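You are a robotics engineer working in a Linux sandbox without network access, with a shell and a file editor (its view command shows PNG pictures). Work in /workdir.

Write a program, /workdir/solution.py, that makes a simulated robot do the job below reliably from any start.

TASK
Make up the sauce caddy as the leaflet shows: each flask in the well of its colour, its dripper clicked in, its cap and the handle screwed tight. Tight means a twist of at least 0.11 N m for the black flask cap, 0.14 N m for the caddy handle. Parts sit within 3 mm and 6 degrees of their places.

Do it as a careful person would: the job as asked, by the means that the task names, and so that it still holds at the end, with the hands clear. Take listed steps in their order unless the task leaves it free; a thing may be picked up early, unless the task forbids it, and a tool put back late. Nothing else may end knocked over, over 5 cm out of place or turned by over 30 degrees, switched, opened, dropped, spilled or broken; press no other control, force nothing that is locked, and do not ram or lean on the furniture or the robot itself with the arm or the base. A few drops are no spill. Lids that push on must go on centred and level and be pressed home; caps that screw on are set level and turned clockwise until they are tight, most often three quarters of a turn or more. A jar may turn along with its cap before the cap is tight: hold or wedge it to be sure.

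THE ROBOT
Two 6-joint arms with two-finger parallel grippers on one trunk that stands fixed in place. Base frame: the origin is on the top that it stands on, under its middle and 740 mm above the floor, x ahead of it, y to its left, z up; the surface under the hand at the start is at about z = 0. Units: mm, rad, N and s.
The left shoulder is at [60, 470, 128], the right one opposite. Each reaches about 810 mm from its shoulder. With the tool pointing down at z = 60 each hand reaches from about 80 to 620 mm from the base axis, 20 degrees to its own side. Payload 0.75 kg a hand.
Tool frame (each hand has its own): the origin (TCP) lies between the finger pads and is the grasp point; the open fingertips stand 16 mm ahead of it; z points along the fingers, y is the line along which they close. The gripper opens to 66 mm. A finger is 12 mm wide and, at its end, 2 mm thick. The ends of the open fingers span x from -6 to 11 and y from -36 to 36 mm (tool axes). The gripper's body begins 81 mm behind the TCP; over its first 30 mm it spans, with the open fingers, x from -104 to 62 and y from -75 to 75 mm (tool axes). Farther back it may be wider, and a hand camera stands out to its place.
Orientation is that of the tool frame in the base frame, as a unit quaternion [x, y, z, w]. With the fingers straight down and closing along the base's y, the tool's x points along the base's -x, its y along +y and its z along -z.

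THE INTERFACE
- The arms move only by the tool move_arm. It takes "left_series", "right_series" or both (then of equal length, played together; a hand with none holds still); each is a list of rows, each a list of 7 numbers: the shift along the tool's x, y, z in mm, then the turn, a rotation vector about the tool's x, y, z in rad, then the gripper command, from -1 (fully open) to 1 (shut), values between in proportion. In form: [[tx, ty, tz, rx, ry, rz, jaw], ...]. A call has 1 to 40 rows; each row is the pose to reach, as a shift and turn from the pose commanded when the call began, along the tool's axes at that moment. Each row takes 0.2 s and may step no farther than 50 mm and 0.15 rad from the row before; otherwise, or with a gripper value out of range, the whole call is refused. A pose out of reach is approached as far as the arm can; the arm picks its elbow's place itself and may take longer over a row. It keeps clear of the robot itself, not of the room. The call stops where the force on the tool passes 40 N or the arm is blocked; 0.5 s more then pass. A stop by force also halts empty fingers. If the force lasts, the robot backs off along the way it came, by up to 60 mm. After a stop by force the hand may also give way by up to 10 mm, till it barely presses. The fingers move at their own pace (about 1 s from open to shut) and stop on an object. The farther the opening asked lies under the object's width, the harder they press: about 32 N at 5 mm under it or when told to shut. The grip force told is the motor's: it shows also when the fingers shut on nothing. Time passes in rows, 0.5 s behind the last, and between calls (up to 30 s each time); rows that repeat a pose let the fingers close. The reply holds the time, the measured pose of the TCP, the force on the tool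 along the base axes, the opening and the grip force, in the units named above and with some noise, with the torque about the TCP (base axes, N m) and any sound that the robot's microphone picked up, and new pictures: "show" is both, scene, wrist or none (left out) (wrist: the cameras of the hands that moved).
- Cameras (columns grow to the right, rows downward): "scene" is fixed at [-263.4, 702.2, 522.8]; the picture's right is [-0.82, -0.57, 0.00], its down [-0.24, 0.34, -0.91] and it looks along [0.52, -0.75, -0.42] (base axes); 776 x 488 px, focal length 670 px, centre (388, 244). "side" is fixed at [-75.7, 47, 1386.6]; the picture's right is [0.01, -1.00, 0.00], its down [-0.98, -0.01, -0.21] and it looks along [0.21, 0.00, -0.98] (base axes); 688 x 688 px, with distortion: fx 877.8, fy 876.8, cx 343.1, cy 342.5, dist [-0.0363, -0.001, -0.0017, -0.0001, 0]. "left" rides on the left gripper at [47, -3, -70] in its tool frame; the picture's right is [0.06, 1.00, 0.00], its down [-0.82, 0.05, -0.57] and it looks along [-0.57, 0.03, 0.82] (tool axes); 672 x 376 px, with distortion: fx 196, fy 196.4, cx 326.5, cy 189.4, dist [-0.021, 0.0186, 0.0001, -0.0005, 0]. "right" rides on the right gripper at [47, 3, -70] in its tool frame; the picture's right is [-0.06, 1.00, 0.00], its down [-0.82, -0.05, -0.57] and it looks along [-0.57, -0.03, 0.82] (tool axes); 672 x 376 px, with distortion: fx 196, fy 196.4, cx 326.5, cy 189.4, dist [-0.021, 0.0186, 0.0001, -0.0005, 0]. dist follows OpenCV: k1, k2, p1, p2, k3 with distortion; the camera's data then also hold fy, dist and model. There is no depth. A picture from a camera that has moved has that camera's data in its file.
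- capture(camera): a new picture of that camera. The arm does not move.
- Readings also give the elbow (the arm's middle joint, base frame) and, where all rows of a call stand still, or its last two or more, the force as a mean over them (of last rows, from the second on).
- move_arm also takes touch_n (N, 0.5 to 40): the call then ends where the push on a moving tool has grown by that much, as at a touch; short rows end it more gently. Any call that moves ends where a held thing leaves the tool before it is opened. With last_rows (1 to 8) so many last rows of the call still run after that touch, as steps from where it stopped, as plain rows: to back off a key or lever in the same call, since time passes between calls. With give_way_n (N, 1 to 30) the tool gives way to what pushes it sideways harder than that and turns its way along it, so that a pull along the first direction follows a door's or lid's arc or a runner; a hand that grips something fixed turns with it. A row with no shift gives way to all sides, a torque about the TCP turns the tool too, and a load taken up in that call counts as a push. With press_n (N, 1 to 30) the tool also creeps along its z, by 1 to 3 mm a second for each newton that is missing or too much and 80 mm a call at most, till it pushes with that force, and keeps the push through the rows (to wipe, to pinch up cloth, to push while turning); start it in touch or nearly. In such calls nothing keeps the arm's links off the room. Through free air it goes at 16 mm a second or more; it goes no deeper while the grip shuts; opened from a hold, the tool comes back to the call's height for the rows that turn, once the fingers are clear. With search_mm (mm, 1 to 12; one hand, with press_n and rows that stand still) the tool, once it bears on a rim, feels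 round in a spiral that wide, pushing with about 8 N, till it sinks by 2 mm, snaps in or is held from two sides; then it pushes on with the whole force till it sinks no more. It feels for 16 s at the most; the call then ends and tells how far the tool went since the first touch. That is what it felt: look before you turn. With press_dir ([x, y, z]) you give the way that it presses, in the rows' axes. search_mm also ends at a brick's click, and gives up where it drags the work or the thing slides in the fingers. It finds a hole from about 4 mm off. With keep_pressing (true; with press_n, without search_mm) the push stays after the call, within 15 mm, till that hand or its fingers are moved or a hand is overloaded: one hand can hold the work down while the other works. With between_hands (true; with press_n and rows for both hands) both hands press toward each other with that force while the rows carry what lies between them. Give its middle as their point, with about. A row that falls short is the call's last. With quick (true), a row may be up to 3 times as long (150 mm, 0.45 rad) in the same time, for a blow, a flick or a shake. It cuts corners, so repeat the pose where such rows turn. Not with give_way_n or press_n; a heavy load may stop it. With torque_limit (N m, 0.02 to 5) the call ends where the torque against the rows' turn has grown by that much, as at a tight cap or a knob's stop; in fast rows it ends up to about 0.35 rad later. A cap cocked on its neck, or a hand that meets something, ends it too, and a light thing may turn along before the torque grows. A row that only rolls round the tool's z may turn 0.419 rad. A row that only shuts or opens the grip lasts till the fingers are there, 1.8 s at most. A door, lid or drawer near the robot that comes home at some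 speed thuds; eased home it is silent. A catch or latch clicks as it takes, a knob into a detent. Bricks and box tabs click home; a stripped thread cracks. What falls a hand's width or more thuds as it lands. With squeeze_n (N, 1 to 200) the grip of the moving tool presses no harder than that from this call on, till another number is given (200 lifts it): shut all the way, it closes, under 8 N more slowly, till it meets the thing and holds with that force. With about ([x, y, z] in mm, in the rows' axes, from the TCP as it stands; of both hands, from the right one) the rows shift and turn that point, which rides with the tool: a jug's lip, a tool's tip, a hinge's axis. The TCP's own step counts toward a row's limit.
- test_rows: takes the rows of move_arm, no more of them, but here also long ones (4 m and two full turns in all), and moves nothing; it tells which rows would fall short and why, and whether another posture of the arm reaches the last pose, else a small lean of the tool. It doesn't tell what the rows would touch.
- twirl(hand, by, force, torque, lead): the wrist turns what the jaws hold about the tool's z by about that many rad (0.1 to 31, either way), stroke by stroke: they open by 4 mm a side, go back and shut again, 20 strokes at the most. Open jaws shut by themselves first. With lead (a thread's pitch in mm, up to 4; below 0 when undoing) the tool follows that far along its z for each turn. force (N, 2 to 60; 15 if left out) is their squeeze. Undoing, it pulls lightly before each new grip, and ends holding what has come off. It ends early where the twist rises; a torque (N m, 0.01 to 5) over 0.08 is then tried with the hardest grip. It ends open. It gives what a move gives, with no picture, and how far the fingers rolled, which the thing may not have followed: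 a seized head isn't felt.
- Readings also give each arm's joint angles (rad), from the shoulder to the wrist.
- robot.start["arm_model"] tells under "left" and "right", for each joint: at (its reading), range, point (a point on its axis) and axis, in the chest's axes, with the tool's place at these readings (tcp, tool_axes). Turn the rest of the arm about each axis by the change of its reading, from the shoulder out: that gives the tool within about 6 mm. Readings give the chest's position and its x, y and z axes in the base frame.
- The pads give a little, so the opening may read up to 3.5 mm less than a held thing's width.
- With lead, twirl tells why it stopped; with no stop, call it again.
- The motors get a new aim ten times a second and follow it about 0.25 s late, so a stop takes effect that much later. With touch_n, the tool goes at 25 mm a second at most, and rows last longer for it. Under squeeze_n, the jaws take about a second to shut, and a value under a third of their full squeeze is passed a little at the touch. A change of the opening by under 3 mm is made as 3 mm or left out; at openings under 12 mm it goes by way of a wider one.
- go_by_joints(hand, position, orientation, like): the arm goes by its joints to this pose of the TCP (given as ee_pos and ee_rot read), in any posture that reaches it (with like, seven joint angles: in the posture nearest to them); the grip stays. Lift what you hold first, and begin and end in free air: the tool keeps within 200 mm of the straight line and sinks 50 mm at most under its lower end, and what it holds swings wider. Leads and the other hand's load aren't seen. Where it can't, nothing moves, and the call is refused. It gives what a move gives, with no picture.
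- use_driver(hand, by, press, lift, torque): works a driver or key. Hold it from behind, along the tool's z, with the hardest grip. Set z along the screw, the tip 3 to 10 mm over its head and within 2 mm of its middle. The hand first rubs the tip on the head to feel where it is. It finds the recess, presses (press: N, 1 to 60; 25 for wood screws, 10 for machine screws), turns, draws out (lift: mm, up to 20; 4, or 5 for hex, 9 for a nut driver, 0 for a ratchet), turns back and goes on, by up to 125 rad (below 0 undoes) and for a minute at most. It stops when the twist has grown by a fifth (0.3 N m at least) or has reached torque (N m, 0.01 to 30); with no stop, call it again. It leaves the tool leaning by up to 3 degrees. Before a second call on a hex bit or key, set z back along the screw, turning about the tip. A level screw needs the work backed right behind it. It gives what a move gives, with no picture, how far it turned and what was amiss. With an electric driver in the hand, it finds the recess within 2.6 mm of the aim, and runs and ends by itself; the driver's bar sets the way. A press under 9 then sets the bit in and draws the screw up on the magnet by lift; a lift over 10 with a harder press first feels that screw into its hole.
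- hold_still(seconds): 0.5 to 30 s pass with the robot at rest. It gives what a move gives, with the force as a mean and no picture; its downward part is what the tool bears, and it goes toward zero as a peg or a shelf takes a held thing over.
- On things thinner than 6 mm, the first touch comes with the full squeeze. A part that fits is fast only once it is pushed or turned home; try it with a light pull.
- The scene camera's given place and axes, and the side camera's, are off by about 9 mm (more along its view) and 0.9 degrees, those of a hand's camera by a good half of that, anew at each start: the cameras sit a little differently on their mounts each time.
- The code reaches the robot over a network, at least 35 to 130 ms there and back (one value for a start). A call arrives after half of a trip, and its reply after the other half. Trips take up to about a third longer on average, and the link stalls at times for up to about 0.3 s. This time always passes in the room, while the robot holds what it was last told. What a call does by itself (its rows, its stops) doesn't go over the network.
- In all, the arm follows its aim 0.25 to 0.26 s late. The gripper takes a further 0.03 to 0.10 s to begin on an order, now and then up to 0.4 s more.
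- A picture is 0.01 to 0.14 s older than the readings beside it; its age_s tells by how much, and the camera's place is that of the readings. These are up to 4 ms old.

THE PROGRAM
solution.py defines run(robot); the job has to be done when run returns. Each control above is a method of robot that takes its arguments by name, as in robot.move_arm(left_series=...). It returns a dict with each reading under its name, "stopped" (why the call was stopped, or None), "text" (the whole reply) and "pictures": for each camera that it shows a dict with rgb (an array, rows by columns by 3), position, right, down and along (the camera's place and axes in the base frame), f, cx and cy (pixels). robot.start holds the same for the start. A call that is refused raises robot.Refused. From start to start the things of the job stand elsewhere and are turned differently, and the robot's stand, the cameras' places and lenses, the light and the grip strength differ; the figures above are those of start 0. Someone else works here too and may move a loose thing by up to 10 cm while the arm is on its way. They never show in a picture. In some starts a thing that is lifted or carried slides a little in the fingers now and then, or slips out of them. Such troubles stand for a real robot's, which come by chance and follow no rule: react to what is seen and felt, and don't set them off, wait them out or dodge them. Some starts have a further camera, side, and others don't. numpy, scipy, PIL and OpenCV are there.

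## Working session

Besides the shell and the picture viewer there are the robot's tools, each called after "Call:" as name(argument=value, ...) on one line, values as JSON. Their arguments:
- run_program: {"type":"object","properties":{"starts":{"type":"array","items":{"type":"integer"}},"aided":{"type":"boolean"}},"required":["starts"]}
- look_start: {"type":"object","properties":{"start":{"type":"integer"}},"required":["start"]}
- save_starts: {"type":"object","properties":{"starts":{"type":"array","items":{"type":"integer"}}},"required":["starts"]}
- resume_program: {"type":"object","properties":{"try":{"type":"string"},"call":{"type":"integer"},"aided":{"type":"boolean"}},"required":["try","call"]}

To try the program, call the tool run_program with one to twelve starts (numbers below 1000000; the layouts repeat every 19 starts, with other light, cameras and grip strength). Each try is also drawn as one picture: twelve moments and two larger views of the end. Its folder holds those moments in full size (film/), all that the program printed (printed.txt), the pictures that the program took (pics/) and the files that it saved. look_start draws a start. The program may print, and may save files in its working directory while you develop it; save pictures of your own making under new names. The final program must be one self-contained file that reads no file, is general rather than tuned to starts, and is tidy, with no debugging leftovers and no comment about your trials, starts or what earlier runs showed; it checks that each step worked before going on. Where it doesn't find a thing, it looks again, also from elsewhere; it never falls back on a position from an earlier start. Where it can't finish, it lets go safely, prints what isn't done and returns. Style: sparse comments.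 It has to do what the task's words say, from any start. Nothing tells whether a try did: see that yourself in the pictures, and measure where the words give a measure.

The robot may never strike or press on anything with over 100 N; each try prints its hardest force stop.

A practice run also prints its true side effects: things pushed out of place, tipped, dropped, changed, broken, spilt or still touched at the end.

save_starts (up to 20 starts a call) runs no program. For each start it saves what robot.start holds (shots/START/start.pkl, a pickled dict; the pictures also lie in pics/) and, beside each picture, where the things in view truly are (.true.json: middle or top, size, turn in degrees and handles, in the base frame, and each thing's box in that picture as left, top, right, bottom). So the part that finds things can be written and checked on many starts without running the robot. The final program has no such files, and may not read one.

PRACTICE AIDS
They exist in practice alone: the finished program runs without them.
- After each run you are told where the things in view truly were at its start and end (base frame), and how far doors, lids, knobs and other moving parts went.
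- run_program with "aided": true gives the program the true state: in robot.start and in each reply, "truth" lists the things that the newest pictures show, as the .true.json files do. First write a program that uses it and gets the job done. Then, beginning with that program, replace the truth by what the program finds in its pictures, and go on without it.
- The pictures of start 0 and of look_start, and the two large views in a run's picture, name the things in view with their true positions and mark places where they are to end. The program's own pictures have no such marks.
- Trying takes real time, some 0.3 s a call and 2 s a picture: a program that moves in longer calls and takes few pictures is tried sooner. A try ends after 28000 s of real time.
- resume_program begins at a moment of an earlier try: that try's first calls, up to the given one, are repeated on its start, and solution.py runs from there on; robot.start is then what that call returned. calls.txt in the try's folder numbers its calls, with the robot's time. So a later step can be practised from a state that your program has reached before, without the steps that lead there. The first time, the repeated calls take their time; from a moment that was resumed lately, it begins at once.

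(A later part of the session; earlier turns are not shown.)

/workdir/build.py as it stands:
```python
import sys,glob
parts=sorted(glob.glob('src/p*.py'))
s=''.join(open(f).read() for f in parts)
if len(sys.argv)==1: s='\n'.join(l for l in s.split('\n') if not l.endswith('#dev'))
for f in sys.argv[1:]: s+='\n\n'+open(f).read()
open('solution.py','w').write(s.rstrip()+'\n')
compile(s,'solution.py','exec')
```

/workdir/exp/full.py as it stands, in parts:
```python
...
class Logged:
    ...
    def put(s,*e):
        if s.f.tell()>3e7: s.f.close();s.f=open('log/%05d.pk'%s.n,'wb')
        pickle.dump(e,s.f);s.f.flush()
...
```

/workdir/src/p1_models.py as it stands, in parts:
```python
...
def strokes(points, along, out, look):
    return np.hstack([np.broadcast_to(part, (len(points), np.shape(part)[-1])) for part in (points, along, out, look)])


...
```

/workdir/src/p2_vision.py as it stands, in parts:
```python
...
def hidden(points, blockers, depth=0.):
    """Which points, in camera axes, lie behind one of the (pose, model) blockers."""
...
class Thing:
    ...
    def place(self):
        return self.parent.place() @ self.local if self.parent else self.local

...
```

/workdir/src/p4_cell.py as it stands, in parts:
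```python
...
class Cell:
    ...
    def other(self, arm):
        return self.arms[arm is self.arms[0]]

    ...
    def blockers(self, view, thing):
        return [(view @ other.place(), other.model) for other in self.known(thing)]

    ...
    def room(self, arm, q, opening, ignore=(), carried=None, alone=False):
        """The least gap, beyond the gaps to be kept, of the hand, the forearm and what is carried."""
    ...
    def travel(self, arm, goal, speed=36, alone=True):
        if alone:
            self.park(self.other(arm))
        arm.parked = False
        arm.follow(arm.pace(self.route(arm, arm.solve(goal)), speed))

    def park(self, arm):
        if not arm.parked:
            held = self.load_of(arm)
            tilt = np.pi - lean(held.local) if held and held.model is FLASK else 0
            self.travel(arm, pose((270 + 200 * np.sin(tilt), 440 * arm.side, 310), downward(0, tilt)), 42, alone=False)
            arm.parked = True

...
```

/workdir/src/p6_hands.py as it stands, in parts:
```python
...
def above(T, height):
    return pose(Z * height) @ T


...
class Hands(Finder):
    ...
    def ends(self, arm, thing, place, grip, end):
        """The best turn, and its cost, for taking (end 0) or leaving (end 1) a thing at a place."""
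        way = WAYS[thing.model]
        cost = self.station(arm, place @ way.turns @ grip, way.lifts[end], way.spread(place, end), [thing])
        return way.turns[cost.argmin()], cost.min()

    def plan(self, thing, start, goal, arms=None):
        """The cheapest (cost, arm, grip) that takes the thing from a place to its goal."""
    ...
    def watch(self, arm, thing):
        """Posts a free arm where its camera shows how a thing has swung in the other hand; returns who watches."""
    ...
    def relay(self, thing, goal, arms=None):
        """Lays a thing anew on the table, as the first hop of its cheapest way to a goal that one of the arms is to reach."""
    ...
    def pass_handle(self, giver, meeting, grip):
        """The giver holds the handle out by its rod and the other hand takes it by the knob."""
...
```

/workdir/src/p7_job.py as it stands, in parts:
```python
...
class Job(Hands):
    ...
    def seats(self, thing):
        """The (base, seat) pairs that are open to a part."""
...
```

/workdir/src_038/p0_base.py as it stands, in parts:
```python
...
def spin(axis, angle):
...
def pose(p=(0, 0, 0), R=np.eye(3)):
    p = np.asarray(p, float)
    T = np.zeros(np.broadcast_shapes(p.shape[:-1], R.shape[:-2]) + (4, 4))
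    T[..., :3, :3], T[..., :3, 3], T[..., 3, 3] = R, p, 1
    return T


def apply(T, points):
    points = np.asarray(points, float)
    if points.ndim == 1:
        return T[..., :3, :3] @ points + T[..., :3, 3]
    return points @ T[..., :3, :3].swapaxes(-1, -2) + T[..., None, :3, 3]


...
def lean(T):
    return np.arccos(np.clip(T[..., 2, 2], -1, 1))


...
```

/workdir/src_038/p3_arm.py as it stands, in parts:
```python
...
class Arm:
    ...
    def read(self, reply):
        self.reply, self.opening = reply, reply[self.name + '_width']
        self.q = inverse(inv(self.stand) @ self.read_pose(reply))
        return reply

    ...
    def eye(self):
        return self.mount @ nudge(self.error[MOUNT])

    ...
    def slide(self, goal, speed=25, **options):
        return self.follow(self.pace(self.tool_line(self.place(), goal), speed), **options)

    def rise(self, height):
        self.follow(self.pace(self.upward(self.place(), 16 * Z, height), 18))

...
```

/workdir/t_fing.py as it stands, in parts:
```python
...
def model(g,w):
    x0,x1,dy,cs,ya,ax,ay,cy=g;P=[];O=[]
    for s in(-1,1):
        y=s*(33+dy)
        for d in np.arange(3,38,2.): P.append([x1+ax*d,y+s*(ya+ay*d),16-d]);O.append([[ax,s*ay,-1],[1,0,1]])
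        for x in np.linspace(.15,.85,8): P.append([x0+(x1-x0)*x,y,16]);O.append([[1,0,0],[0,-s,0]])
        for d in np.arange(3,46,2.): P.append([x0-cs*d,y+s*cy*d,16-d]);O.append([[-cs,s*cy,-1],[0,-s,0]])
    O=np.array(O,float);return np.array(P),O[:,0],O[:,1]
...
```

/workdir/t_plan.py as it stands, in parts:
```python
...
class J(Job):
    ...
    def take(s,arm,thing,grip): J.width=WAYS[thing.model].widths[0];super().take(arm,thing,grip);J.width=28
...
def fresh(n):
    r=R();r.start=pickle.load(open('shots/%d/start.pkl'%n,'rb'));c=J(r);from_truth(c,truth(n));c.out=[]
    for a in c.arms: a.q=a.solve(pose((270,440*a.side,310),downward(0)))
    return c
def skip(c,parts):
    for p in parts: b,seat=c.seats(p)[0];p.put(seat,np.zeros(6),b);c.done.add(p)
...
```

```bash
cd /workdir && cat src/p0_base.py src/p3_arm.py; cat t_plan.py; cat st.py
```

```text
"""Makes up the sauce caddy: flasks, drippers, caps and handle, in the leaflet's order.

The hand cameras track edge models of the parts. One Kalman filter holds the places of the
parts together with the errors of both arms, so every look also calibrates the arm.
"""
import copy

import cv2
import numpy as np
from numpy.linalg import inv, norm
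from scipy import ndimage
from scipy.optimize import linear_sum_assignment
from scipy.spatial.transform import Rotation

X, Y, Z = np.eye(3)


class Trouble(Exception):
    """A step did not work; it may be tried again."""


# ---------------------------------------------------------------- geometry

def rot(vector):
    return Rotation.from_rotvec(vector).as_matrix()


def rotvec(R):
    return Rotation.from_matrix(R).as_rotvec()


def spin(axis, angle):
    angle = np.asarray(angle, float)
    i, j = (axis + 1) % 3, (axis + 2) % 3
    R = np.zeros(angle.shape + (3, 3))
    R[..., axis, axis] = 1
    R[..., i, i] = R[..., j, j] = np.cos(angle)
    R[..., j, i], R[..., i, j] = np.sin(angle), -np.sin(angle)
    return R


def pose(p=(0, 0, 0), R=np.eye(3)):
    p = np.asarray(p, float)
    T = np.zeros(np.broadcast_shapes(p.shape[:-1], R.shape[:-2]) + (4, 4))
    T[..., :3, :3], T[..., :3, 3], T[..., 3, 3] = R, p, 1
    return T


def apply(T, points):
    points = np.asarray(points, float)
    if points.ndim == 1:
        return T[..., :3, :3] @ points + T[..., :3, 3]
    return points @ T[..., :3, :3].swapaxes(-1, -2) + T[..., None, :3, 3]


def turns(count):
    return pose(R=spin(2, np.arange(count) * 2 * np.pi / count))


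def tipped(degrees):
    return pose(R=spin(1, np.radians(degrees)))


def nudge(step):
    return pose(step[:3], rot(step[3:]))


def twists(T):
    """Turns a small shift and turn in the frame T into a twist about the base origin."""
    R = T[:3, :3]
    return np.block([[R, np.cross(T[:3, 3], R.T).T], [0 * R, R]])


def unit(v):
    return v / (norm(v, axis=-1, keepdims=True) + 1e-12)


def wrap(angle, period=2 * np.pi):
    return (angle + period / 2) % period - period / 2


def heading(T):
    return np.arctan2(T[1, 0], T[0, 0])


def lean(T):
    return np.arccos(np.clip(T[..., 2, 2], -1, 1))


def downward(yaw, tilt=0.):
    """Tool pointing down with its camera looking toward yaw; tilt swings the fingers that way."""
    return spin(2, yaw) @ spin(1, np.pi - np.asarray(tilt))


def distance(solids, points):
    """Signed distance to upright rounded blocks, each (x, y, bottom, top, half x, half y, radius)."""
    best = np.full(points.shape[:-1], np.inf)
    for x, y, bottom, top, hx, hy, radius in solids:
        a, b = abs(points[..., 0] - x) - hx + radius, abs(points[..., 1] - y) - hy + radius
        side = np.hypot(np.maximum(a, 0), np.maximum(b, 0)) + np.minimum(np.maximum(a, b), 0) - radius
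        end = np.maximum(bottom - points[..., 2], points[..., 2] - top)
        best = np.minimum(best, np.hypot(np.maximum(side, 0), np.maximum(end, 0))
                          + np.minimum(np.maximum(side, end), 0))
    return best


# ---------------------------------------------------------------- arm kinematics, from the shoulder

UPPER, BEND, FORE, HAND = 305.85, 0.19595, 300., 199.8
LEAST_FOLD = 0.25
LOW = np.array([-2.6, -1.7, 0.3, -2.9, 0.2, -2.95])
HIGH = np.array([2.6, 1.15, 2.95, 2.9, 2.12, 2.95])


def forward(q, stretch=(0, 0)):
    """Tool pose, joint axes and a point on each axis."""
    waist = spin(2, q[..., 0])
    elbow = (waist @ spin(1, q[..., 1] + BEND))[..., 2] * (UPPER + stretch[0])
    fore = waist @ spin(1, q[..., 1] + q[..., 2])
    wrist = elbow + fore[..., 2] * (FORE + stretch[1])
    rolled = fore @ spin(2, q[..., 3])
    R = rolled @ spin(1, q[..., 4]) @ spin(2, q[..., 5])
    axes = [waist[..., 2], waist[..., 1], waist[..., 1], fore[..., 2], rolled[..., 1], R[..., 2]]
    points = [0 * elbow, 0 * elbow, elbow, wrist, wrist, wrist]
    return pose(wrist + R[..., 2] * HAND, R), np.stack(axes, -2), np.stack(points, -2)


def inverse(T, stretch=(0, 0), least_fold=0.):
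    upper, fore = UPPER + stretch[0], FORE + stretch[1]
    x, y, z = np.moveaxis(T[..., :3, 3] - T[..., :3, 2] * HAND, -1, 0)
    out = np.hypot(x, y)
    fold = np.arccos(np.clip((out ** 2 + z ** 2 - upper ** 2 - fore ** 2) / (2 * upper * fore), -1, np.cos(least_fold)))
    waist = np.arctan2(y, x)
    shoulder = np.arctan2(out, z) - np.arctan2(fore * np.sin(fold), upper + fore * np.cos(fold)) - BEND
    M = (spin(2, waist) @ spin(1, shoulder + fold + BEND)).swapaxes(-1, -2) @ T[..., :3, :3]
    return np.stack([waist, shoulder, fold + BEND, np.arctan2(M[..., 1, 2], M[..., 0, 2]), lean(M),
                     np.arctan2(M[..., 2, 1], -M[..., 2, 0])], -1)


def gravity(q, load=0.):
    """Torque of the arm's weight at each joint, N m."""
    T, axes, points = forward(q)
    elbow, wrist = points[..., 2, :], points[..., 3, :]
    masses = [(0.79, 0.7 * elbow, 1), (0.73, 0.37 * elbow + 0.63 * wrist, 2),
              (0.8, apply(T, (-8, 0, -95)), 5), (load, T[..., :3, 3], 5)]
    return sum(9.81e-3 * mass * (np.cross(Z, at[..., None, :] - points) * axes).sum(-1) * (np.arange(6) <= last)
               for mass, at, last in masses)


# ---------------------------------------------------------------- the arms

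OFFSET, DRIFT, SAG, STAND, STRETCH, MOUNT = (slice(*s) for s in ((0, 6), (6, 12), (12, 18), (18, 24), (24, 26), (26, 32)))
DRIFT_SIGMA = np.array([.001, .001, .001, .002, .002, .002])
ARM_SIGMA = np.r_[.012, .012, .012, .04, .015, .04, DRIFT_SIGMA, 0, .0012, .0012, .003, .003, 0,
                  [1.5] * 3, [.006] * 3, 1.5, 1.5, [5.5] * 3, [.007] * 3]
DROOP = 0.0027
FRICTION = np.array([.0045, .010, .007, .002, .003, .005])
GIVE = np.array([.0037, .0037, .0037, .018, .018, .018])
OPEN = 66.


class Arm:
    """Joint values are always as the robot reads them; poses are true ones."""

    def __init__(self, robot, belief, name):
        self.robot, self.belief, self.name = robot, belief, name
        self.side = 1 if name == 'left' else -1
        self.stand = pose((60, 470 * self.side, 128))
        self.error = np.zeros(len(ARM_SIGMA))
        belief.enrol(self, ARM_SIGMA)
        self.mount = inv(self.read_pose(robot.start)) @ camera_pose(robot.start['pictures'][name])
        self.table_colour = np.array([150., 140., 110.])
        self.jaw, self.load, self.gripped, self.slack, self.doubt = -1., 0., 0., np.zeros(6), 100.
        self.parked = False
        self.read(robot.start)
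        self.aimed = self.q_seen = self.q

    def read_pose(self, reply):
        return pose(reply[self.name + '_ee_pos'], Rotation.from_quat(reply[self.name + '_ee_rot']).as_matrix())

    def read(self, reply):
        self.reply, self.opening = reply, reply[self.name + '_width']
        self.q = inverse(inv(self.stand) @ self.read_pose(reply))
        return reply

    def force(self):
        return np.array(self.reply[self.name + '_force'])

    def twist(self):
        return self.reply[self.name + '_torque'][2]

    def slipped(self):
        return self.gripped and (abs(self.opening - self.gripped) > 3 or 'left the tool' in self.reply['text'])

    def correct(self, change):
        self.error = self.error + change

    def bend(self, q):
        return self.error[OFFSET] + self.error[DRIFT] + self.error[SAG] * gravity(q, self.load)

    def base(self):
        return self.stand @ nudge(self.error[STAND])

    def place(self, q=None):
        q = self.q if q is None else q
        return self.base() @ forward(q + self.bend(q), self.error[STRETCH])[0]

    def solve(self, T):
        q = inverse(inv(self.base()) @ T, self.error[STRETCH], LEAST_FOLD)
        return q - self.bend(q)

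    def reaches(self, T):
        q = self.solve(T)
        near = norm((self.place(q) - T)[..., :3, 3], axis=-1) < 1
        return near & (q > LOW).all(-1) & (q < HIGH).all(-1)

    def eye(self):
        return self.mount @ nudge(self.error[MOUNT])

    def jacobian(self, camera=False):
        base = self.base()
        T, axes, points = forward(self.q + self.bend(self.q), self.error[STRETCH])
        axes, points = axes @ base[:3, :3].T, apply(base, points)
        joints = np.vstack([np.cross(points, axes).T, axes.T])
        links = np.vstack([unit(points[2:4] - points[1:3]).T, np.zeros((3, 2))])
        J = np.zeros((6, len(self.belief.P)))
        J[:, self.slot] = np.hstack([joints, joints, joints * gravity(self.q, self.load), twists(base), links,
                                     twists(base @ T @ self.eye()) * camera])
        return J

    def stand_as_in(self, shot):
        """The part of the arm's error that changes with posture fades with the way gone."""
        keep = np.exp(-norm(shot.q - self.q_seen) / 0.6)
        self.q = self.q_seen = shot.q
        self.error[DRIFT] *= keep
        slot = slice(self.slot.start + DRIFT.start, self.slot.start + DRIFT.stop)
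        self.belief.fade(slot, keep, (1 - keep ** 2) * np.diag(DRIFT_SIGMA) ** 2)

    def shoot(self):
        return Shot(self, self.robot.capture(camera=self.name)['pictures'][self.name])

    def aim(self, q, slack):
        """The pose to command so that the soft joints come to rest at q."""
        q = q - DROOP * gravity(q, self.load) + FRICTION * slack
        q[..., 2] = np.maximum(q[..., 2], BEND + .03)
        return forward(q)[0]

    def send(self, steps, **options):
        rows = [[*map(float, T[:3, 3]), *map(float, rotvec(T[:3, :3])), float(self.jaw)] for T in steps]
        return self.read(self.robot.move_arm(**{self.name + '_series': rows}, **options))

    def follow(self, path, touching=False, onset=.001, **options):
        """Runs through joint values, one row each; only a move in touch may stop early, and returns why.

        A joint's aim leads by its friction once it has gone by the onset. Each move comes to rest
        with some scatter, so where the aim puts the arm is averaged over the last moves in free air.
        """
        path, start = list(path), self.aimed
        while path:
            aims = [self.aim(self.aimed, self.slack)]
            while path and len(aims) <= 40:
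                slack = np.clip(self.slack + (path[0] - self.aimed) / onset, -1, 1)
                aim = self.aim(path[0], slack)
                step = inv(aims[-1]) @ aim
                size = max(norm(step[:3, 3]) / 48, norm(rotvec(step[:3, :3])) / .145)
                if size > 1:
                    path.insert(0, self.aimed + (path[0] - self.aimed) / np.ceil(size))
                else:
                    self.aimed, self.slack = path.pop(0), slack
                    aims.append(aim)
            stopped = self.send(inv(aims[0]) @ aims[1:], **options)['stopped']
            if stopped:
                self.aimed, self.doubt = self.q, 100.
            if self.slipped():
                raise Trouble('something has slipped out of the %s hand' % self.name)
            if stopped and not touching:
                raise Trouble('the %s arm was %s' % (self.name, stopped))
            if stopped:
                return stopped
        self.doubt += .1 + (norm(self.aimed - start) / .12) ** 2
        if not touching:
            self.doubt /= 1 + self.doubt
            self.aimed = self.aimed + self.doubt * (self.q - self.aimed)

    def pace(self, stations, speed, turning=.1):
        """Cuts a dense joint path into rows of at most speed mm, easing in and out, and coming to rest."""
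        T = forward(stations)[0]
        turn = rotvec(T[:-1, :3, :3].swapaxes(1, 2) @ T[1:, :3, :3])
        cost = np.max([norm(np.diff(T[:, :3, 3], axis=0), axis=1) / speed, norm(turn, axis=1) / turning,
                       abs(np.diff(stations, axis=0)).max(1) / 0.14], 0)
        gone = np.r_[0, np.cumsum(cost + 1e-9)]
        ramp = np.ones(int(np.ceil(gone[-1])))
        ramp = np.r_[.35, ramp, .35, .12, 0] if gone[-1] > 1 else np.r_[ramp, 0, 0]
        marks = np.cumsum(ramp) / ramp.sum() * gone[-1]
        return np.stack([np.interp(marks, gone, stations[:, j]) for j in range(6)], 1)

    def joint_line(self, *ends):
        return np.vstack([np.linspace(a, b, 2 + int(abs(b - a).max() / .03)) for a, b in zip(ends, ends[1:])])

    def tool_line(self, start, goal):
        share = np.linspace(0, 1, 3 + int(norm(goal[:3, 3] - start[:3, 3]) / 6))[:, None]
        turn = rotvec(start[:3, :3].T @ goal[:3, :3])
        return self.solve(pose(start[:3, 3] + share * (goal[:3, 3] - start[:3, 3]), start[:3, :3] @ rot(share * turn)))

    def upward(self, start, tip, height):
        """Joint values that lift a point of the tool straight up, leaning the tool where the arm is too short."""
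        foot, shoulder = apply(start, tip), self.base()[:3, 3]
        tilts = rot(np.linspace(0, .8, 161)[:, None] * unit(np.cross(foot - shoulder, Z)))
        lifted = pose(foot + np.linspace(0, height, 3 + int(height / 6))[:, None, None] * Z, tilts) @ pose(-foot) @ start
        span = norm(apply(lifted, (0, 0, -HAND)) - shoulder, axis=-1)
        longest = max(span[0, 0], (UPPER + FORE + self.error[STRETCH].sum()) * np.cos(LEAST_FOLD / 2))
        return self.solve(lifted[np.arange(len(span)), np.maximum(span, longest).argmin(1)])

    def slide(self, goal, speed=25, **options):
        return self.follow(self.pace(self.tool_line(self.place(), goal), speed), **options)

    def rise(self, height):
        self.follow(self.pace(self.upward(self.place(), 16 * Z, height), 18))

    def settle(self, goal, tip=(0, 0, 0), tolerance=1., upright=2.):
        """Comes down to the goal anew until a point of the tool is within tolerance sideways and upright in height."""
        for _ in range(6):
            miss = apply(goal, tip) - apply(self.place(), tip)
            self.log('miss', self.name, miss, self.doubt)  #dev
            if norm(miss[:2]) < tolerance and abs(miss[2]) < upright:
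                return
            top = pose(7 * Z) @ goal
            self.follow([*self.pace(self.tool_line(self.place(), top), 10), *self.pace(self.tool_line(top, goal), 4)])

    def push(self, q, tip, force):
        """Aims beyond q so that the springy joints push with this force at a point of the tool."""
        T, axes, points = forward(q)
        beyond = q + GIVE * (np.cross(axes, apply(T, tip) - points) @ force) / 1000
        return self.follow(self.pace(self.joint_line(self.aimed, beyond), 5), touching=True)

    def grip(self, opening, **options):
        self.jaw, self.gripped, self.load = float(np.clip(1 - 2 * opening / OPEN, -1, 1)), 0., 0.
        self.send([np.eye(4)], **options)


exec(open('solution.py').read())
import json,glob
class R: Refused=Exception
def truth(n):
    T={}
    for f in glob.glob('shots/%d/pics/*.true.json'%n):
        for t in json.load(open(f))['things']:
            T.setdefault((t['name'],)+tuple(np.round(np.array(t['centre'][:2])/25)),t)
    return list(T.values())
def truth_pose(t):
    return pose([*t['centre'][:2],0],spin(2,np.radians(t['yaw'])))
def from_truth(c,truth):
    caps=iter(c.caps);dr=iter(c.drippers)
    for t in truth:
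        n=t['name'];T=truth_pose(t)
        if n=='sauce caddy': c.caddy.put(T,level(.4,.006))
        elif 'sauce flask' in n: c.flasks[n.split()[0]].put(T,level(.5,.01))
        elif 'cap' in n: next(caps).put(T,level(.5,.001))
        elif n=='dripper holder':
            c.holder.put(T,level(.5,.006))
            for x,d in zip(SOCKETS,c.drippers): d.put(x,level(.3,.001),c.holder)
        elif n=='leaflet': c.leaflet.put(T@pose((0,-96,0),spin(0,-.47)),level(1,.01))
        elif n=='caddy handle':
            R=spin(2,np.radians(t['yaw']))@spin(0,np.radians(t['tilt']));c.handle.put(pose(t['centre'],R)@pose((0,0,-86.5)),level(1,.02,.01,.5))

def _follow(a,path,**k): a.q=a.aimed=np.array(path[-1])
def _grip(a,o,**k): a.opening=o or J.width;a.gripped=0;a.load=0
Arm.follow=_follow;Arm.grip=_grip;Arm.settle=lambda *a,**k:None
class J(Job):
    def look(s,*a): return []
    def note(s,*a): pass
    def say_find(s,*a): pass
    def take(s,arm,thing,grip): J.width=WAYS[thing.model].widths[0];super().take(arm,thing,grip);J.width=28
    def say(s,*w):
        if w[0]=='fetch': s.out.append('%s%d(%.0f)'%(w[4][0][0],w[4][1]+.5,w[3]) if w[4] else '--')
        if w[0]=='relay': s.out.append('RELAY[%d %s%d -> %d,%d lean%d h%.0f o%.0f]'%(w[2],w[3][0],w[4]+.5,w[5][3],w[5][4],np.degrees(np.arccos(w[5][2])),w[6],w[7]))
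    def leave(s,arm,part,base,seat):
        way=WAYS[part.model];turn,cost=s.ends(arm,part,base.place()@seat,inv(part.local),1)
        if cost==np.inf: s.out.append('NOMATE')
        s.travel(arm,above(base.place()@seat@turn@inv(part.local),way.lifts[1]));part.put(seat,np.zeros(6),base);s.done.add(part)
def fresh(n):
    r=R();r.start=pickle.load(open('shots/%d/start.pkl'%n,'rb'));c=J(r);from_truth(c,truth(n));c.out=[]
    for a in c.arms: a.q=a.solve(pose((270,440*a.side,310),downward(0)))
    return c
def skip(c,parts):
    for p in parts: b,seat=c.seats(p)[0];p.put(seat,np.zeros(6),b);c.done.add(p)
def handle(c):
    h=c.handle;(caddy,seat),=c.seats(h);out=c.out
    arm,grip,run_=c.strokes(h,apply(caddy.place(),seat[:3,3]));out.append('S%s%d/%d'%(arm.name[0],180.5-np.degrees(lean(grip)),len(run_)-2))
    giver=c.other(arm);meeting = pose((280, 0, 310), spin(0, -arm.side * np.pi / 4)) @ pose((0, 0, -160))
    for _ in range(3):
        p=c.plan(h,h.place(),meeting,[giver]);out.append('c%.0f'%p[0])
        if p[0]<20: break
        c.relay(h,meeting,[giver])
    c.take(giver,h,p[2]);c.pass_handle(giver,meeting,grip);c.tidy_up();out.append('laid')
if __name__=='__main__':
  mode=sys.argv[1];rng=np.random.default_rng(1)
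  for n in map(int,sys.argv[2:]):
    c=fresh(n);t0=time.time();groups=[list(c.flasks.values()),c.drippers,c.caps];k='fdch'.index(mode[0])
    try:
        for g in groups[:k]: skip(c,g)
        if k==3:
            if c.handle.local is not None: handle(c)
        else:
            p=[p for p in groups[k] if p.local is not None][rng.integers(2)];p0=p.place()[:3,3]*(1,1,0)
            rest={'f':LYING[FLASK],'d':pose(8.7*Z)@tipped(115)@pose(-4*Z),'c':LYING[CAP],'cu':pose(32.6*Z)@tipped(180)}[mode]
            while True:
                T=pose(p0+rng.normal(size=3)*(55,55,0),spin(2,rng.uniform(0,7)))@rest
                if c.clearance(apply(T,skin(p.model)[:,:3]),p).min()>0: break
            skip(c,[q for q in groups[k] if q is not p]);p.put(T,np.zeros(6));c.out.append('at %d,%d gap %d'%(*T[:2,3],c.clearance(apply(T,skin(p.model)[:,:3]),p).min()));c.leave(*c.fetch([p]))
    except Trouble as e: c.out.append('ERR '+repr(e))
    print(n,'%.0fs'%(time.time()-t0),' '.join(c.out),flush=True)
"""per-run summary"""
import sys,re,glob
for r in sorted(sum([glob.glob('runs/'+a+'*') for a in sys.argv[1:]],[])):
    L=open(r+'/say.txt').read().split('\n');o=[];last=None;tw=[];t=None
    for l in L:
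        w=l.split()
        if len(w)<3: continue
        if w[2]=='mate': m=re.search(r'(\w+) (\d+) \[',l);last=m.group(1)[0]+m.group(2)
        if w[2]=='sunk': o.append(last+('' if float(w[3])>2 else '?'))
        if w[2]=='stroke': t=w[3]+':'+w[4]
        if w[2]=='screwed': tw.append(t)
    print(r[5:],' '.join(o),'|',' '.join(tw))
    for l in L:
        if 'TROUBLE' in l or ('!!' in l and 'snap' not in l and 'torque grew' not in l): print('     ',l[:170])
```

```bash
cd /workdir && export OMP_NUM_THREADS=1 OPENBLAS_NUM_THREADS=1 && python build.py exp/full.py && cat > t_watch.py <<'EOF'
import sys
src=open('t_plan.py').read().split("if __name__")[0]
exec(src)
for n in map(int,sys.argv[1:]):
    c=fresh(n);t0=time.time()
    for g in [list(c.flasks.values()),c.drippers,c.caps]: skip(c,g)
    h=c.handle;(caddy,seat),=c.seats(h);out=c.out
    try:
        if h.local is None: print(n,'nohandle');continue
        arm,grip,run_=c.strokes(h,apply(caddy.place(),seat[:3,3]));out.append('S%s%d'%(arm.name[0],180.5-np.degrees(lean(grip))))
        giver=c.other(arm);meeting = pose((280, 0, 310), spin(0, -arm.side * np.pi / 4)) @ pose((0, 0, -160))
        for _ in range(3):
            p=c.plan(h,h.place(),meeting,[giver])
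            if p[0]<20: break
            c.relay(h,meeting,[giver])
        c.take(giver,h,p[2]);c.pass_handle(giver,meeting,grip)
        turn,cost=c.ends(arm,h,caddy.place()@seat,inv(h.local),1)
        c.travel(arm,above(caddy.place()@seat@turn@inv(h.local),12))
        t0=time.time();v=c.watch(giver,h)
        if v:
            cam=giver.place()@giver.eye();view=inv(cam);rod = apply(h.place(), np.linspace(0, 2, 12)[:, None] * h.model.middle)
            hid=hidden(apply(view,rod),c.blockers(view,h));P=apply(view,rod)
            out.append('caddy %s cam %s tilt %d hid %s dist %d..%d px %s %s align %.2f room %d'%(caddy.place()[:2,3].round(),cam[:3,3].round(),180-np.degrees(lean(giver.place())),''.join('x' if k else '.' for k in hid),P[0,2],P[-1,2],(P[0,:2]/P[0,2]*196+(326,189)).round(),(P[-1,:2]/P[-1,2]*196+(326,189)).round(),abs(giver.place()[:3,1]@np.cross(Z,arm.place()[:3,1])),c.room(giver,giver.q[None],66)[0]))
        else: out.append('NOWATCH')
        arm.slide(above(arm.place(),-12));h.put(seat,np.zeros(6),caddy);arm.opening=46;arm.rise(12);c.park(giver);out.append('parked')
    except Trouble as e: out.append('ERR '+repr(e))
    print(n,'%.1fs'%(time.time()-t0),' '.join(o for o in out if 'RELAY' not in o),flush=True)
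EOF
(python t_watch.py 0 1 2 3 4 5 6 7 8 > /tmp/a.txt 2>&1 &  python t_watch.py 9 10 11 12 13 14 15 16 17 18 > /tmp/b.txt 2>&1; wait); cat /tmp/a.txt /tmp/b.txt
```

```text
0 0.1s Sl0 caddy [281.  52.] cam [ 235. -201.  226.] tilt 60 hid ............ dist 239..254 px [323.  23.] [331. 165.] align 0.71 room 56 parked
1 0.1s Sl0 caddy [144.  61.] cam [  55. -180.  226.] tilt 60 hid xxx......... dist 239..255 px [323.  23.] [330. 165.] align 0.45 room 53 parked
2 0.2s Sl0 caddy [293.  90.] cam [185. -94. 201.] tilt 59 hid xx.......... dist 198..214 px [323.  17.] [331. 187.] align 0.93 room 35 parked
3 0.3s Sl0 caddy [211.  47.] cam [  81. -175.  226.] tilt 60 hid xxx......... dist 239..255 px [324.  24.] [330. 166.] align 0.84 room 57 parked
4 0.1s Sl0 caddy [292.  14.] cam [ 203. -227.  226.] tilt 60 hid xx.......... dist 239..254 px [323.  23.] [330. 165.] align 0.64 room 57 parked
5 0.3s Sr0 caddy [327. -84.] cam [161.  52. 200.] tilt 60 hid xxx......... dist 200..215 px [330.  20.] [321. 189.] align 1.00 room 35 parked
6 0.3s Sl10 caddy [419.  85.] cam [218.  13. 201.] tilt 60 hid ............ dist 199..214 px [323.  18.] [331. 187.] align 0.94 room 43 parked
7 0.1s Sl0 caddy [320.  71.] cam [ 274. -181.  226.] tilt 60 hid ............ dist 239..254 px [323.  23.] [330. 165.] align 0.63 room 57 parked
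8 0.5s Sr0 caddy [314. -30.] cam [148. 106. 200.] tilt 59 hid xxx.xxx..... dist 200..215 px [330.  20.] [322. 189.] align 0.97 room 43 parked
9 0.1s Sl20 caddy [413.  64.] cam [ 338. -136.  201.] tilt 60 hid ............ dist 199..214 px [323.  18.] [331. 187.] align 0.86 room 45 parked
10 0.3s Sr20 caddy [313.  -7.] cam [126.  98. 200.] tilt 60 hid ............ dist 200..215 px [330.  20.] [321. 188.] align 1.00 room 37 parked
11 0.1s Sl0 caddy [204.  17.] cam [ 115. -223.  226.] tilt 60 hid xx.......... dist 239..254 px [323.  23.] [330. 165.] align 0.57 room 58 parked
12 0.1s Sl0 caddy [309.  67.] cam [ 263. -186.  226.] tilt 60 hid ............ dist 239..255 px [324.  23.] [331. 165.] align 0.63 room 57 parked
13 0.1s Sr0 caddy [323. -29.] cam [192. 193. 225.] tilt 60 hid xxx......... dist 241..256 px [329.  26.] [322. 167.] align 0.85 room 61 parked
14 0.6s Sl0 caddy [243.  23.] cam [  79. -113.  201.] tilt 60 hid xxx.xxx..... dist 198..214 px [323.  17.] [331. 187.] align 0.95 room 26 parked
15 0.1s Sl0 caddy [196.  79.] cam [ 107. -162.  226.] tilt 60 hid ............ dist 239..254 px [323.  23.] [330. 165.] align 0.67 room 57 parked
16 0.1s Sr0 caddy [318. -45.] cam [271. 209. 225.] tilt 60 hid ............ dist 240..256 px [329.  25.] [322. 166.] align 0.67 room 57 parked
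17 0.1s Sl0 caddy [314.  58.] cam [ 225. -183.  226.] tilt 60 hid ............ dist 239..254 px [324.  23.] [331. 165.] align 0.85 room 61 parked
18 0.3s Sl0 caddy [297.  59.] cam [ 189. -125.  202.] tilt 60 hid xx.......... dist 198..214 px [323.  17.] [331. 187.] align 0.92 room 33 parked
```

```bash
cd /workdir && cat src/p1_models.py src/p2_vision.py
```

```text
# ---------------------------------------------------------------- shapes of the parts

# How an edge looks: weights on (outside - inside) of R, G, B; its kind; its scatter in px.
# A step shows against anything, a silhouette only against other things, and a thin line has two sides.
STEP, SILHOUETTE, THIN = range(3)
DARK, WOOD, HOLE = (.33, .34, .33, STEP, .3), (0, .5, .5, STEP, .3), (1, 0, 0, STEP, .3)
WHITE, GLASS, LINE = (0, 0, -1, STEP, .3), (0, 0, -.9, STEP, .7), (0, 0, 1, THIN, .3)
TINTED, WARM, PALE = (0, 0, 1, STEP, .7), (-1.2, 0, 1.6, STEP, .5), (0, .6, -1.5, SILHOUETTE, .6)
BRASS, RUDDY, BLACK = (0, -1, 1.6, STEP, .6), (-2, 1.5, .8, STEP, .5), (1.2, .5, -.7, SILHOUETTE, .3)
FINE = 0.5


def segment(a, b, trim=0.):
    a, b = np.array(a, float), np.array(b, float)
    along = unit(b - a)
    return a + np.arange(trim + FINE / 2, norm(b - a) - trim, FINE)[:, None] * along, along


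def perimeter(hx, hy, radius):
    """Points round a rounded rectangle, with their outward normals."""
    points, normals = [], []
    for k in range(4):
        a, b = ((hx, hy), (hy, hx))[k % 2]
        run = np.arange(radius - b + FINE / 2, b - radius, FINE)
        count = int(radius * np.pi / 2 / FINE)
        angle = np.r_[0 * run, (np.arange(count) + .5) * np.pi / 2 / max(count, 1)]
        n = spin(2, angle)[..., 0]
        p = np.c_[0 * angle + a - radius, np.r_[run, np.full(count, b - radius)], 0 * angle] + radius * n
        points.append(p @ spin(2, k * np.pi / 2).T)
        normals.append(n @ spin(2, k * np.pi / 2).T)
    return np.vstack(points), np.vstack(normals)


def strokes(points, along, out, look):
    return np.hstack([np.broadcast_to(part, (len(points), np.shape(part)[-1])) for part in (points, along, out, look)])


def disc(radius, bottom, top):
    return 0, 0, bottom, top, radius, radius, radius


class Model:
    """Solids for hiding and clearance; outlines and flat marks for tracking."""

    def __init__(self, solids, outlines=(), marks=(), lines=(), spacing=2.5, glossy=None):
        self.solids, self.lines, self.spacing, self.glossy = solids, [np.zeros((0, 14)), *lines], spacing, glossy
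        self.outlines = [(solid, *perimeter(*solid[4:]), look) for solid, look in outlines]
        self.marks = []
        for place, size, look in marks:
            p, n = perimeter(*size)
            R = place[:3, :3]
            self.marks.append((place, strokes(apply(place, p), np.cross(Z, n) @ R.T, n @ R.T, look)))
        corners = np.array([(x + s * hx, y + s * hy, z) for x, y, low, high, hx, hy, _ in solids
                            for s, z in ((-1, low), (1, high))] or [(0, 0, 0)])
        self.middle = (corners.min(0) + corners.max(0)) / 2
        self.size = norm(corners.max(0) - self.middle)

    def edges(self, eye):
        """Rows of point, tangent, outward direction and look, as seen from the eye."""
        found = self.lines + [mark for place, mark in self.marks
                              if unit(eye - place[:3, 3]) @ place[:3, 2] > 0.1]
        for (x, y, bottom, top, *_), p, n, look in self.outlines:
            p = p + (x, y, 0)
            facing = ((eye - p) * n).sum(1) > 0
            for z, up in ((bottom, -1), (top, 1)):
                slant = up * unit(eye - (x, y, z))[2]
                # At a low slant a glossy face mirrors the room, and its near rim is the edge that shows.
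                mirrors = z == self.glossy and 0 < slant < .3
                rim = facing != (slant > 0 and not mirrors)
                found.append(strokes(p[rim] + z * Z, np.cross(Z, n[rim]), n[rim] + up * Z, DARK if mirrors else look))
            for i in np.flatnonzero(facing != np.roll(facing, 1)):
                corner = (p[i] + p[i - 1]) / 2
                found.append(strokes(*segment(corner + bottom * Z, corner + top * Z), n[i] + n[i - 1], look))
        return np.vstack(found)


def finger_model(opening):
    lines = []
    for side in (-1, 1):
        y = side * (opening / 2 - 0.13)
        lines += [strokes(*segment((9.38, y + side * 1.415, 16), (17.4, y + side * 16.6, -22), 3), X + Z, DARK),
                  strokes(*segment((-0.56, y, 16), (9.38, y, 16), 1.5), -side * Y, DARK),
                  strokes(*segment((-0.56, y, 16), (-15.14, y + side * 3.5, -30), 3), -side * Y, DARK)]
    return Model([], lines=lines)


WELLS = {'red': (-37, 37), 'yellow': (37, 37), 'green': (-37, -37), 'brown': (37, -37)}
CADDY_TOP, WELL_FLOOR = 40., 8.
FLASK_TOP, CAP_REST, CAP_SEAT, HANDLE_REST, HANDLE_SEAT = 124., 118., 111., 33.5, 28.5
SOCKETS = [pose((x, 0, 30)) for x in (-84, -42, 0, 42)]

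CADDY = Model(
    [(0, 0, 0, CADDY_TOP, 74, 74, 0)], [((0, 0, 0, CADDY_TOP, 74, 74, 0), WOOD)],
    [(pose((x, y, CADDY_TOP)), (21.8, 21.8, 0), HOLE) for x, y in WELLS.values()]
    + [(pose((x, np.sign(y) * 66.9, CADDY_TOP + .2)), (15.8, 4.9, 0), LINE) for x, y in WELLS.values()]
    + [(pose((0, 0, CADDY_TOP)), (4.3, 4.3, 4.3), HOLE)])
FLASK = Model(
    [(0, 0, 0, 90, 21, 21, 7), disc(17, 0, 96), disc(10.6, 0, FLASK_TOP)],
    [((0, 0, 2, 89, 20.6, 20.6, 7), TINTED), (disc(10.8, 101, FLASK_TOP), GLASS)],
    [(pose(R=spin(2, k * np.pi / 2)) @ pose((21, 0, 57), spin(1, np.pi / 2)), (13.5, 13, 0), WHITE) for k in range(4)])
HOLDER = Model(
    [(0, 0, 0, 5, 104.5, 28, 0), (0, 0, 0, 30, 104.5, 17, 0)],
    [((0, 0, 0, 5, 104.5, 28, 0), WARM), ((0, 0, 5, 30, 104.5, 17, 0), WARM)],
    [(pose((84, 0, 30)), (5, 5, 5), HOLE)])
SPOUT = [disc(6.7, -7.6, 0), disc(6, 0, 11.5), disc(4.3, 10, 14), disc(2.4, 12, 16)]
FLANGE = [(disc(10.5, 0.8, 2), GLASS)]
NOZZLE = [(pose((0, 0, 16)), (2.4, 2.4, 2.4), WHITE), (pose((0, 0, 16)), (1.1, 1.1, 1.1), HOLE)]
DRIPPER = Model([disc(10.5, 0, 2), *SPOUT], FLANGE, NOZZLE, spacing=1.2)
LOOSE_DRIPPER = Model(DRIPPER.solids, FLANGE + [(part, PALE) for part in SPOUT], NOZZLE, spacing=1.2)
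SHELL = [disc(14.5, 0, 29.5), disc(13.3, 3, 32.6)]
CAP = Model(SHELL, [(part, BLACK) for part in SHELL], glossy=32.6)
KNOB = [disc(14.9, 153, 165), disc(13.2, 149, 169.5), disc(10.4, 146, 173)]
HANDLE = Model([disc(4, 0, 10), disc(5, 10, 146), *KNOB],
               [(disc(3.9, 0, 10), BRASS), (disc(4.9, 10, 146), BRASS), *((part, RUDDY) for part in KNOB)])
LYING = {model: pose(Z * height) @ tipped(tilt) @ pose(-Z * along) for model, height, tilt, along in
         ((HANDLE, 10, 86, 86.5), (FLASK, 21, 90, 45), (CAP, 14.3, 88, 16), (DRIPPER, 11.2, 63, 4))}
FLASK_ON_BEVEL = pose(6 * Z) @ LYING[FLASK] @ turns(8)[1]
LEAFLET = Model([(0, 60, 0, 298, 215, 60, 0)])
OTHER_HAND = Model([(4, 0, -40, 16, 20, 54, 0), (0, 0, -81, -40, 32, 75, 0), (-21, 0, -260, -70, 83, 75, 0)])


# ---------------------------------------------------------------- seeing

def sample(image, pixels):
    flat = pixels.reshape(-1, 2).astype(np.float32)
    padded = np.vstack([flat, np.zeros((1024 - len(flat) % 1024, 2), np.float32)]).reshape(-1, 1024, 2)
    values = cv2.remap(image, padded, None, cv2.INTER_LINEAR, borderMode=cv2.BORDER_REPLICATE)
    return values.reshape(-1, *image.shape[2:])[:len(flat)].reshape(pixels.shape[:-1] + image.shape[2:])


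class Shot:
    """A hand camera's picture, scaled so that the table top is about (1, 1, 1)."""

    def __init__(self, arm, picture):
        self.arm, self.rgb, self.opening = arm, picture['rgb'], arm.opening
        self.focal = np.array([picture['f'], picture.get('fy', picture['f'])])
        self.centre = np.array([picture['cx'], picture['cy']])
        self.lens = picture.get('dist', np.zeros(5))
        self.q = inverse(inv(arm.stand) @ camera_pose(picture) @ inv(arm.mount))
        self.blurs = {}
        self.cover()

    def image(self, blur=0):
        if blur not in self.blurs:
            image = (self.rgb / self.arm.table_colour).astype(np.float32)
            self.blurs[blur] = cv2.GaussianBlur(image, (0, 0), blur) if blur else image
        return self.blurs[blur]

    def view(self):
        return inv(self.arm.place(self.q) @ self.arm.eye())

    def pixels(self, points):
        depth = np.maximum(points[..., 2], 1e-3)
        x, y = np.clip(points[..., 0] / depth, -4, 4), np.clip(points[..., 1] / depth, -4, 4)
        k1, k2, p1, p2, k3 = self.lens
        r = x * x + y * y
        gain = 1 + r * (k1 + r * (k2 + r * k3))
        return np.stack([x * gain + 2 * p1 * x * y + p2 * (r + 2 * x * x),
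                         y * gain + p1 * (r + 2 * y * y) + 2 * p2 * x * y], -1) * self.focal + self.centre

    def cover(self):
        """Masks the picture's border and the fingers."""
        mask = np.zeros(self.rgb.shape[:2], np.uint8)
        for side in (-1, 1):
            y = side * self.opening / 2
            corners = [(-15.14, y + side * 3.5, -30), (-0.56, y, 16), (9.38, y, 16), (9.38, y + side * 1.4, 16),
                       (17.4, y + side * 16.6, -22)]
            u = self.pixels(apply(inv(self.arm.eye()), corners))
            below = u[0] + 3 * (u[0] - u[1])
            outline = np.vstack([below, u, u[-1] + (side * 700, -25), below + (side * 900, 0)])
            cv2.fillPoly(mask, [np.round(outline).astype(np.int32)], 1)
        mask[[0, -1]] = mask[:, [0, -1]] = 1
        self.free = cv2.distanceTransform(1 - mask, cv2.DIST_L2, 3)

    def shows(self, points, margin=3):
        return (points[..., 2] > 15) & (sample(self.free, self.pixels(points)) > margin)


def camera_pose(picture):
    axes = np.array([picture['right'], picture['down'], picture['along']], float).T
    return pose(picture['position'], Rotation.from_matrix(axes).as_matrix())


def hidden(points, blockers, depth=0.):
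    """Which points, in camera axes, lie behind one of the (pose, model) blockers."""
    rays, lengths = unit(points), norm(points, axis=1)
    result = np.zeros(len(points), bool)
    for place, model in blockers:
        middle = apply(place, model.middle)
        near = (norm(np.cross(rays, middle), axis=1) < model.size) & (lengths > rays @ middle - model.size) & ~result
        if near.any():
            far = np.minimum(lengths[near], rays[near] @ middle + model.size)
            along = np.maximum(far[:, None] - np.r_[1.5, 3, np.arange(5, 2 * model.size, min(model.size / 18, 4))], 0)
            inside = distance(model.solids, apply(inv(place), rays[near, None] * along[..., None])) < -depth
            result[near] = inside.any(1)
    return result


class Edges:
    """The edge points of a model that a shot should show when the model is at this place."""

    def __init__(self, shot, model, place, blockers):
        rows = model.edges(inv(place)[:3, 3])
        u = shot.pixels(apply(place, rows[:, :3]))
        along = shot.pixels(apply(place, rows[:, :3] + FINE * rows[:, 3:6])) - u
        walked = np.cumsum(np.minimum(norm(along, axis=1), model.spacing)) // model.spacing
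        keep = np.diff(walked, prepend=0) > 0
        seen = apply(place, rows[keep, :3])
        shown = shot.shows(seen) if model.solids else (u[keep] > 3).all(1)
        shown[shown] = ~hidden(seen[shown], blockers)
        shown[shown] = ~hidden(seen[shown], [(place, model)], 0.7)
        outer = shown & (rows[keep, 12] == SILHOUETTE)
        shown[outer] = ~hidden(seen[outer] + unit(seen[outer]) * model.size, [(place, model)], 0.1)
        keep[keep] = shown
        rows, self.u, self.along = rows[keep], u[keep], unit(along[keep])
        self.points, self.weights, self.thin = rows[:, :3], rows[:, 9:12], rows[:, 12] == THIN
        motion = np.stack([shot.pixels(apply(place, self.points + .01 * d)) - self.u for d in (X, Y, Z)], 1) / .01
        normal = self.along[:, ::-1] * (-1, 1)
        self.normal = normal * np.sign(np.einsum('ni,nij,nj->n', rows[:, 6:9], motion, normal))[:, None]
        slope = np.einsum('nij,nj->ni', motion, self.normal)
        self.jacobian = np.hstack([slope, np.cross(self.points, slope)])
        self.scatter = rows[:, 13] * np.hypot(1, 0.5 * norm(slope, axis=1))

    def contrast(self, shot, places, scale):
        """How well the picture fits each of many nearby places, at a coarse scale."""
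        pick = np.flatnonzero(~self.thin)
        pick = pick[::1 + len(pick) // 70]
        u, image, reach = shot.pixels(apply(places, self.points[pick])), shot.image(scale / 2), scale * self.normal[pick]
        step = ((sample(image, u + reach) - sample(image, u - reach)) * self.weights[pick]).sum(-1)
        return np.tanh(step / 0.3).mean(-1)

    def search(self, shot, reach):
        """Offset in pixels to the best edge along each normal, whether there is one, and whether all is dark there."""
        s = np.arange(-reach - 2.5, reach + 2.6, .5)
        line = self.u[:, None] + self.normal[:, None] * s[:, None]
        profile = sum(sample(shot.image(), line + self.along[:, None] * a) for a in (-1, 0, 1)) / 3
        f = (profile * self.weights[:, None]).sum(-1)
        response = np.where(self.thin[:, None], f[:, 4:-4] - (f[:, :-8] + f[:, 8:]) / 2,
                            (f[:, 6:-2] + f[:, 5:-3] - f[:, 3:-5] - f[:, 2:-6]) / 2)
        a, b, c, s = response[:, :-2], response[:, 1:-1], response[:, 2:], s[5:-5]
        strength = np.where((b >= a) & (b >= c) & (b > 0.03), np.sqrt(abs(b)), 0) * np.exp(-.5 * (s / reach) ** 2)
        best = np.arange(len(f)), strength.argmax(1)
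        a, b, c = a[best], b[best], c[best]
        offset = s[best[1]] + np.clip(.25 * (a - c) / np.minimum(a - 2 * b + c, -1e-6), -.5, .5)
        return offset, strength[best] > 0, profile.mean(-1).max(1) < .45


class Match:
    """Fits a model to a shot, from a place in camera axes with the given covariance."""

    def __init__(self, shot, model, place, covariance, blockers):
        self.step, self.share, self.count, self.surprise = np.zeros(6), 0., 0, 0.
        edges = Edges(shot, model, place, blockers)
        if len(edges.u) < 10:
            return
        covariance = covariance + np.diag([.15] * 3 + [.001] * 3) ** 2
        spread = np.sqrt(((edges.jacobian @ covariance) * edges.jacobian).sum(1).mean())
        if spread > 1.2 and not edges.thin.all():
            self.step = self.roam(shot, edges, place, covariance, spread)
        for reach in (5, 3, 2, 2) if spread > 0.7 else (3, 2):
            edges = Edges(shot, model, place @ nudge(self.step), blockers)
            self.count = len(edges.u)
            if self.count < 10:
                return
            offset, found, murky = edges.search(shot, reach)
            fits = self.solve(edges, offset, found, covariance, reach)
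        self.share = fits.sum() / np.where(murky & ~fits, .3, 1).sum()
        self.surprise = self.step @ np.linalg.solve(covariance, self.step)

    @staticmethod
    def roam(shot, edges, place, covariance, spread):
        random, root = np.random.default_rng(0), np.linalg.cholesky(covariance)
        best, width = np.zeros((1, 6)), 1.5
        while True:
            count = int(np.clip(300 * spread * width, 400, 3000))
            draws = np.vstack([best, best[random.integers(len(best), size=count)] + width * random.normal(size=(count, 6))])
            steps = draws @ root.T
            scale = float(np.clip(round(spread * width / 4), 2, 6))
            score = edges.contrast(shot, place @ pose(steps[:, :3], rot(steps[:, 3:])), scale)
            best = draws[np.argsort(0.003 * (draws ** 2).sum(1) - score)[:12]]
            width *= 0.35
            if spread * width < 0.8:
                return root @ best[0]

    def solve(self, edges, offset, found, covariance, reach):
        # A common inward or outward bias of each kind of edge is estimated along and dropped.
        _, kind = np.unique(edges.weights @ (1, 3, 7) + edges.thin, return_inverse=True)
        J = np.hstack([edges.jacobian, np.eye(kind.max() + 1)[kind]])
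        prior = np.diag(np.r_[np.ones(6), np.bincount(kind) / np.bincount(kind, edges.scatter)]) ** 2
        prior[:6, :6] = inv(covariance)
        target, residual = offset + edges.jacobian @ self.step, offset
        noise = edges.scatter ** 2 * max(1, len(J) / 40)
        for limit in np.geomspace(2. * reach, .4 * reach, 6):
            weight = found * np.clip(1 - (residual / np.maximum(limit, 3.3 * edges.scatter)) ** 2, 0, 1) ** 2 / noise
            normal = J.T @ (J * weight[:, None]) + prior
            solution = np.linalg.solve(normal, J.T @ (weight * target))
            residual = target - J @ solution
        self.step, total = solution[:6], inv(inv(normal)[:6, :6])
        self.information, self.pull = total - prior[:6, :6], total @ self.step
        return found & (abs(residual) < np.minimum(2.3 * edges.scatter, 1.3))


class Belief:
    """The joint covariance of all arms and things."""

    def __init__(self):
        self.P, self.members = np.zeros((0, 0)), []

    def enrol(self, member, sigma):
        member.slot = slice(len(self.P), len(self.P) + len(sigma))
        self.P = np.pad(self.P, (0, len(sigma)))
        self.P[member.slot, member.slot] = np.diag(sigma) ** 2
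        self.members.append(member)

    def save(self):
        return self.P.copy(), [dict(vars(member)) for member in self.members]

    def load(self, saved):
        self.P = saved[0].copy()
        for member, values in zip(self.members, saved[1]):
            vars(member).update(values)

    def fade(self, slot, keep, covariance):
        self.P[slot] *= keep
        self.P[:, slot] *= keep
        self.P[slot, slot] += covariance

    def fuse(self, H, information, pull):
        floor = np.diag([.08] * 3 + [.0008] * 3) ** 2
        gain = self.P @ H.T @ inv(np.eye(6) + information @ (H @ self.P @ H.T + floor))
        change = gain @ pull
        self.P -= gain @ information @ H @ self.P
        self.P = (self.P + self.P.T) / 2
        for member in self.members:
            member.correct(change[member.slot])


def level(shift, turn, tip=0.0005, rise=0.05):
    return np.array([shift, shift, rise, tip, tip, turn])


class Thing:
    """A part, placed on the table (no parent), in a hand or on another part."""

    def __init__(self, belief, name, model):
        self.belief, self.name, self.model = belief, name, model
        self.parent, self.local, self.share, self.count, self.play = None, None, 0., 0, []
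        belief.enrol(self, np.zeros(6))

    def put(self, local, sigma, parent=None, play=()):
        """Places the thing; play lists the larger moves that it may yet make on its parent."""
        self.parent, self.local, self.play = parent, local, play
        self.belief.fade(self.slot, 0, 0)
        self.loosen(sigma)

    def held(self):
        return isinstance(self.parent, Arm)

    def covariance(self, sigma):
        """A held thing turns about the grasp point, any other about its own origin."""
        axes = inv(twists(self.local if self.held() else pose(R=self.local[:3, :3])))
        return axes @ np.diag(sigma) ** 2 @ axes.T

    def loosen(self, sigma):
        """Allows for a move of about sigma, in the parent's axes."""
        self.belief.fade(self.slot, 1, self.covariance(sigma))

    def hand_to(self, parent):
        """Lets the thing ride on another parent, keeping all that is known of its place."""
        place, P = self.place(), self.belief.P
        rows = inv(twists(place)) @ (self.jacobian() - (parent.jacobian() if parent else 0))
        P[self.slot] = rows @ P
        P[:, self.slot] = P @ rows.T
        self.parent, self.local = parent, inv(parent.place()) @ place if parent else place

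    def correct(self, change):
        if self.local is not None:
            self.local = self.local @ nudge(change)

    def place(self):
        return self.parent.place() @ self.local if self.parent else self.local

    def jacobian(self):
        J = self.parent.jacobian() if self.parent else np.zeros((6, len(self.belief.P)))
        J[:, self.slot] = twists(self.place())
        return J

    def root(self):
        return self.parent.root() if isinstance(self.parent, Thing) else self

    def rides_on(self, other):
        return self is other or self.parent is other or isinstance(self.parent, Thing) and self.parent.rides_on(other)
```

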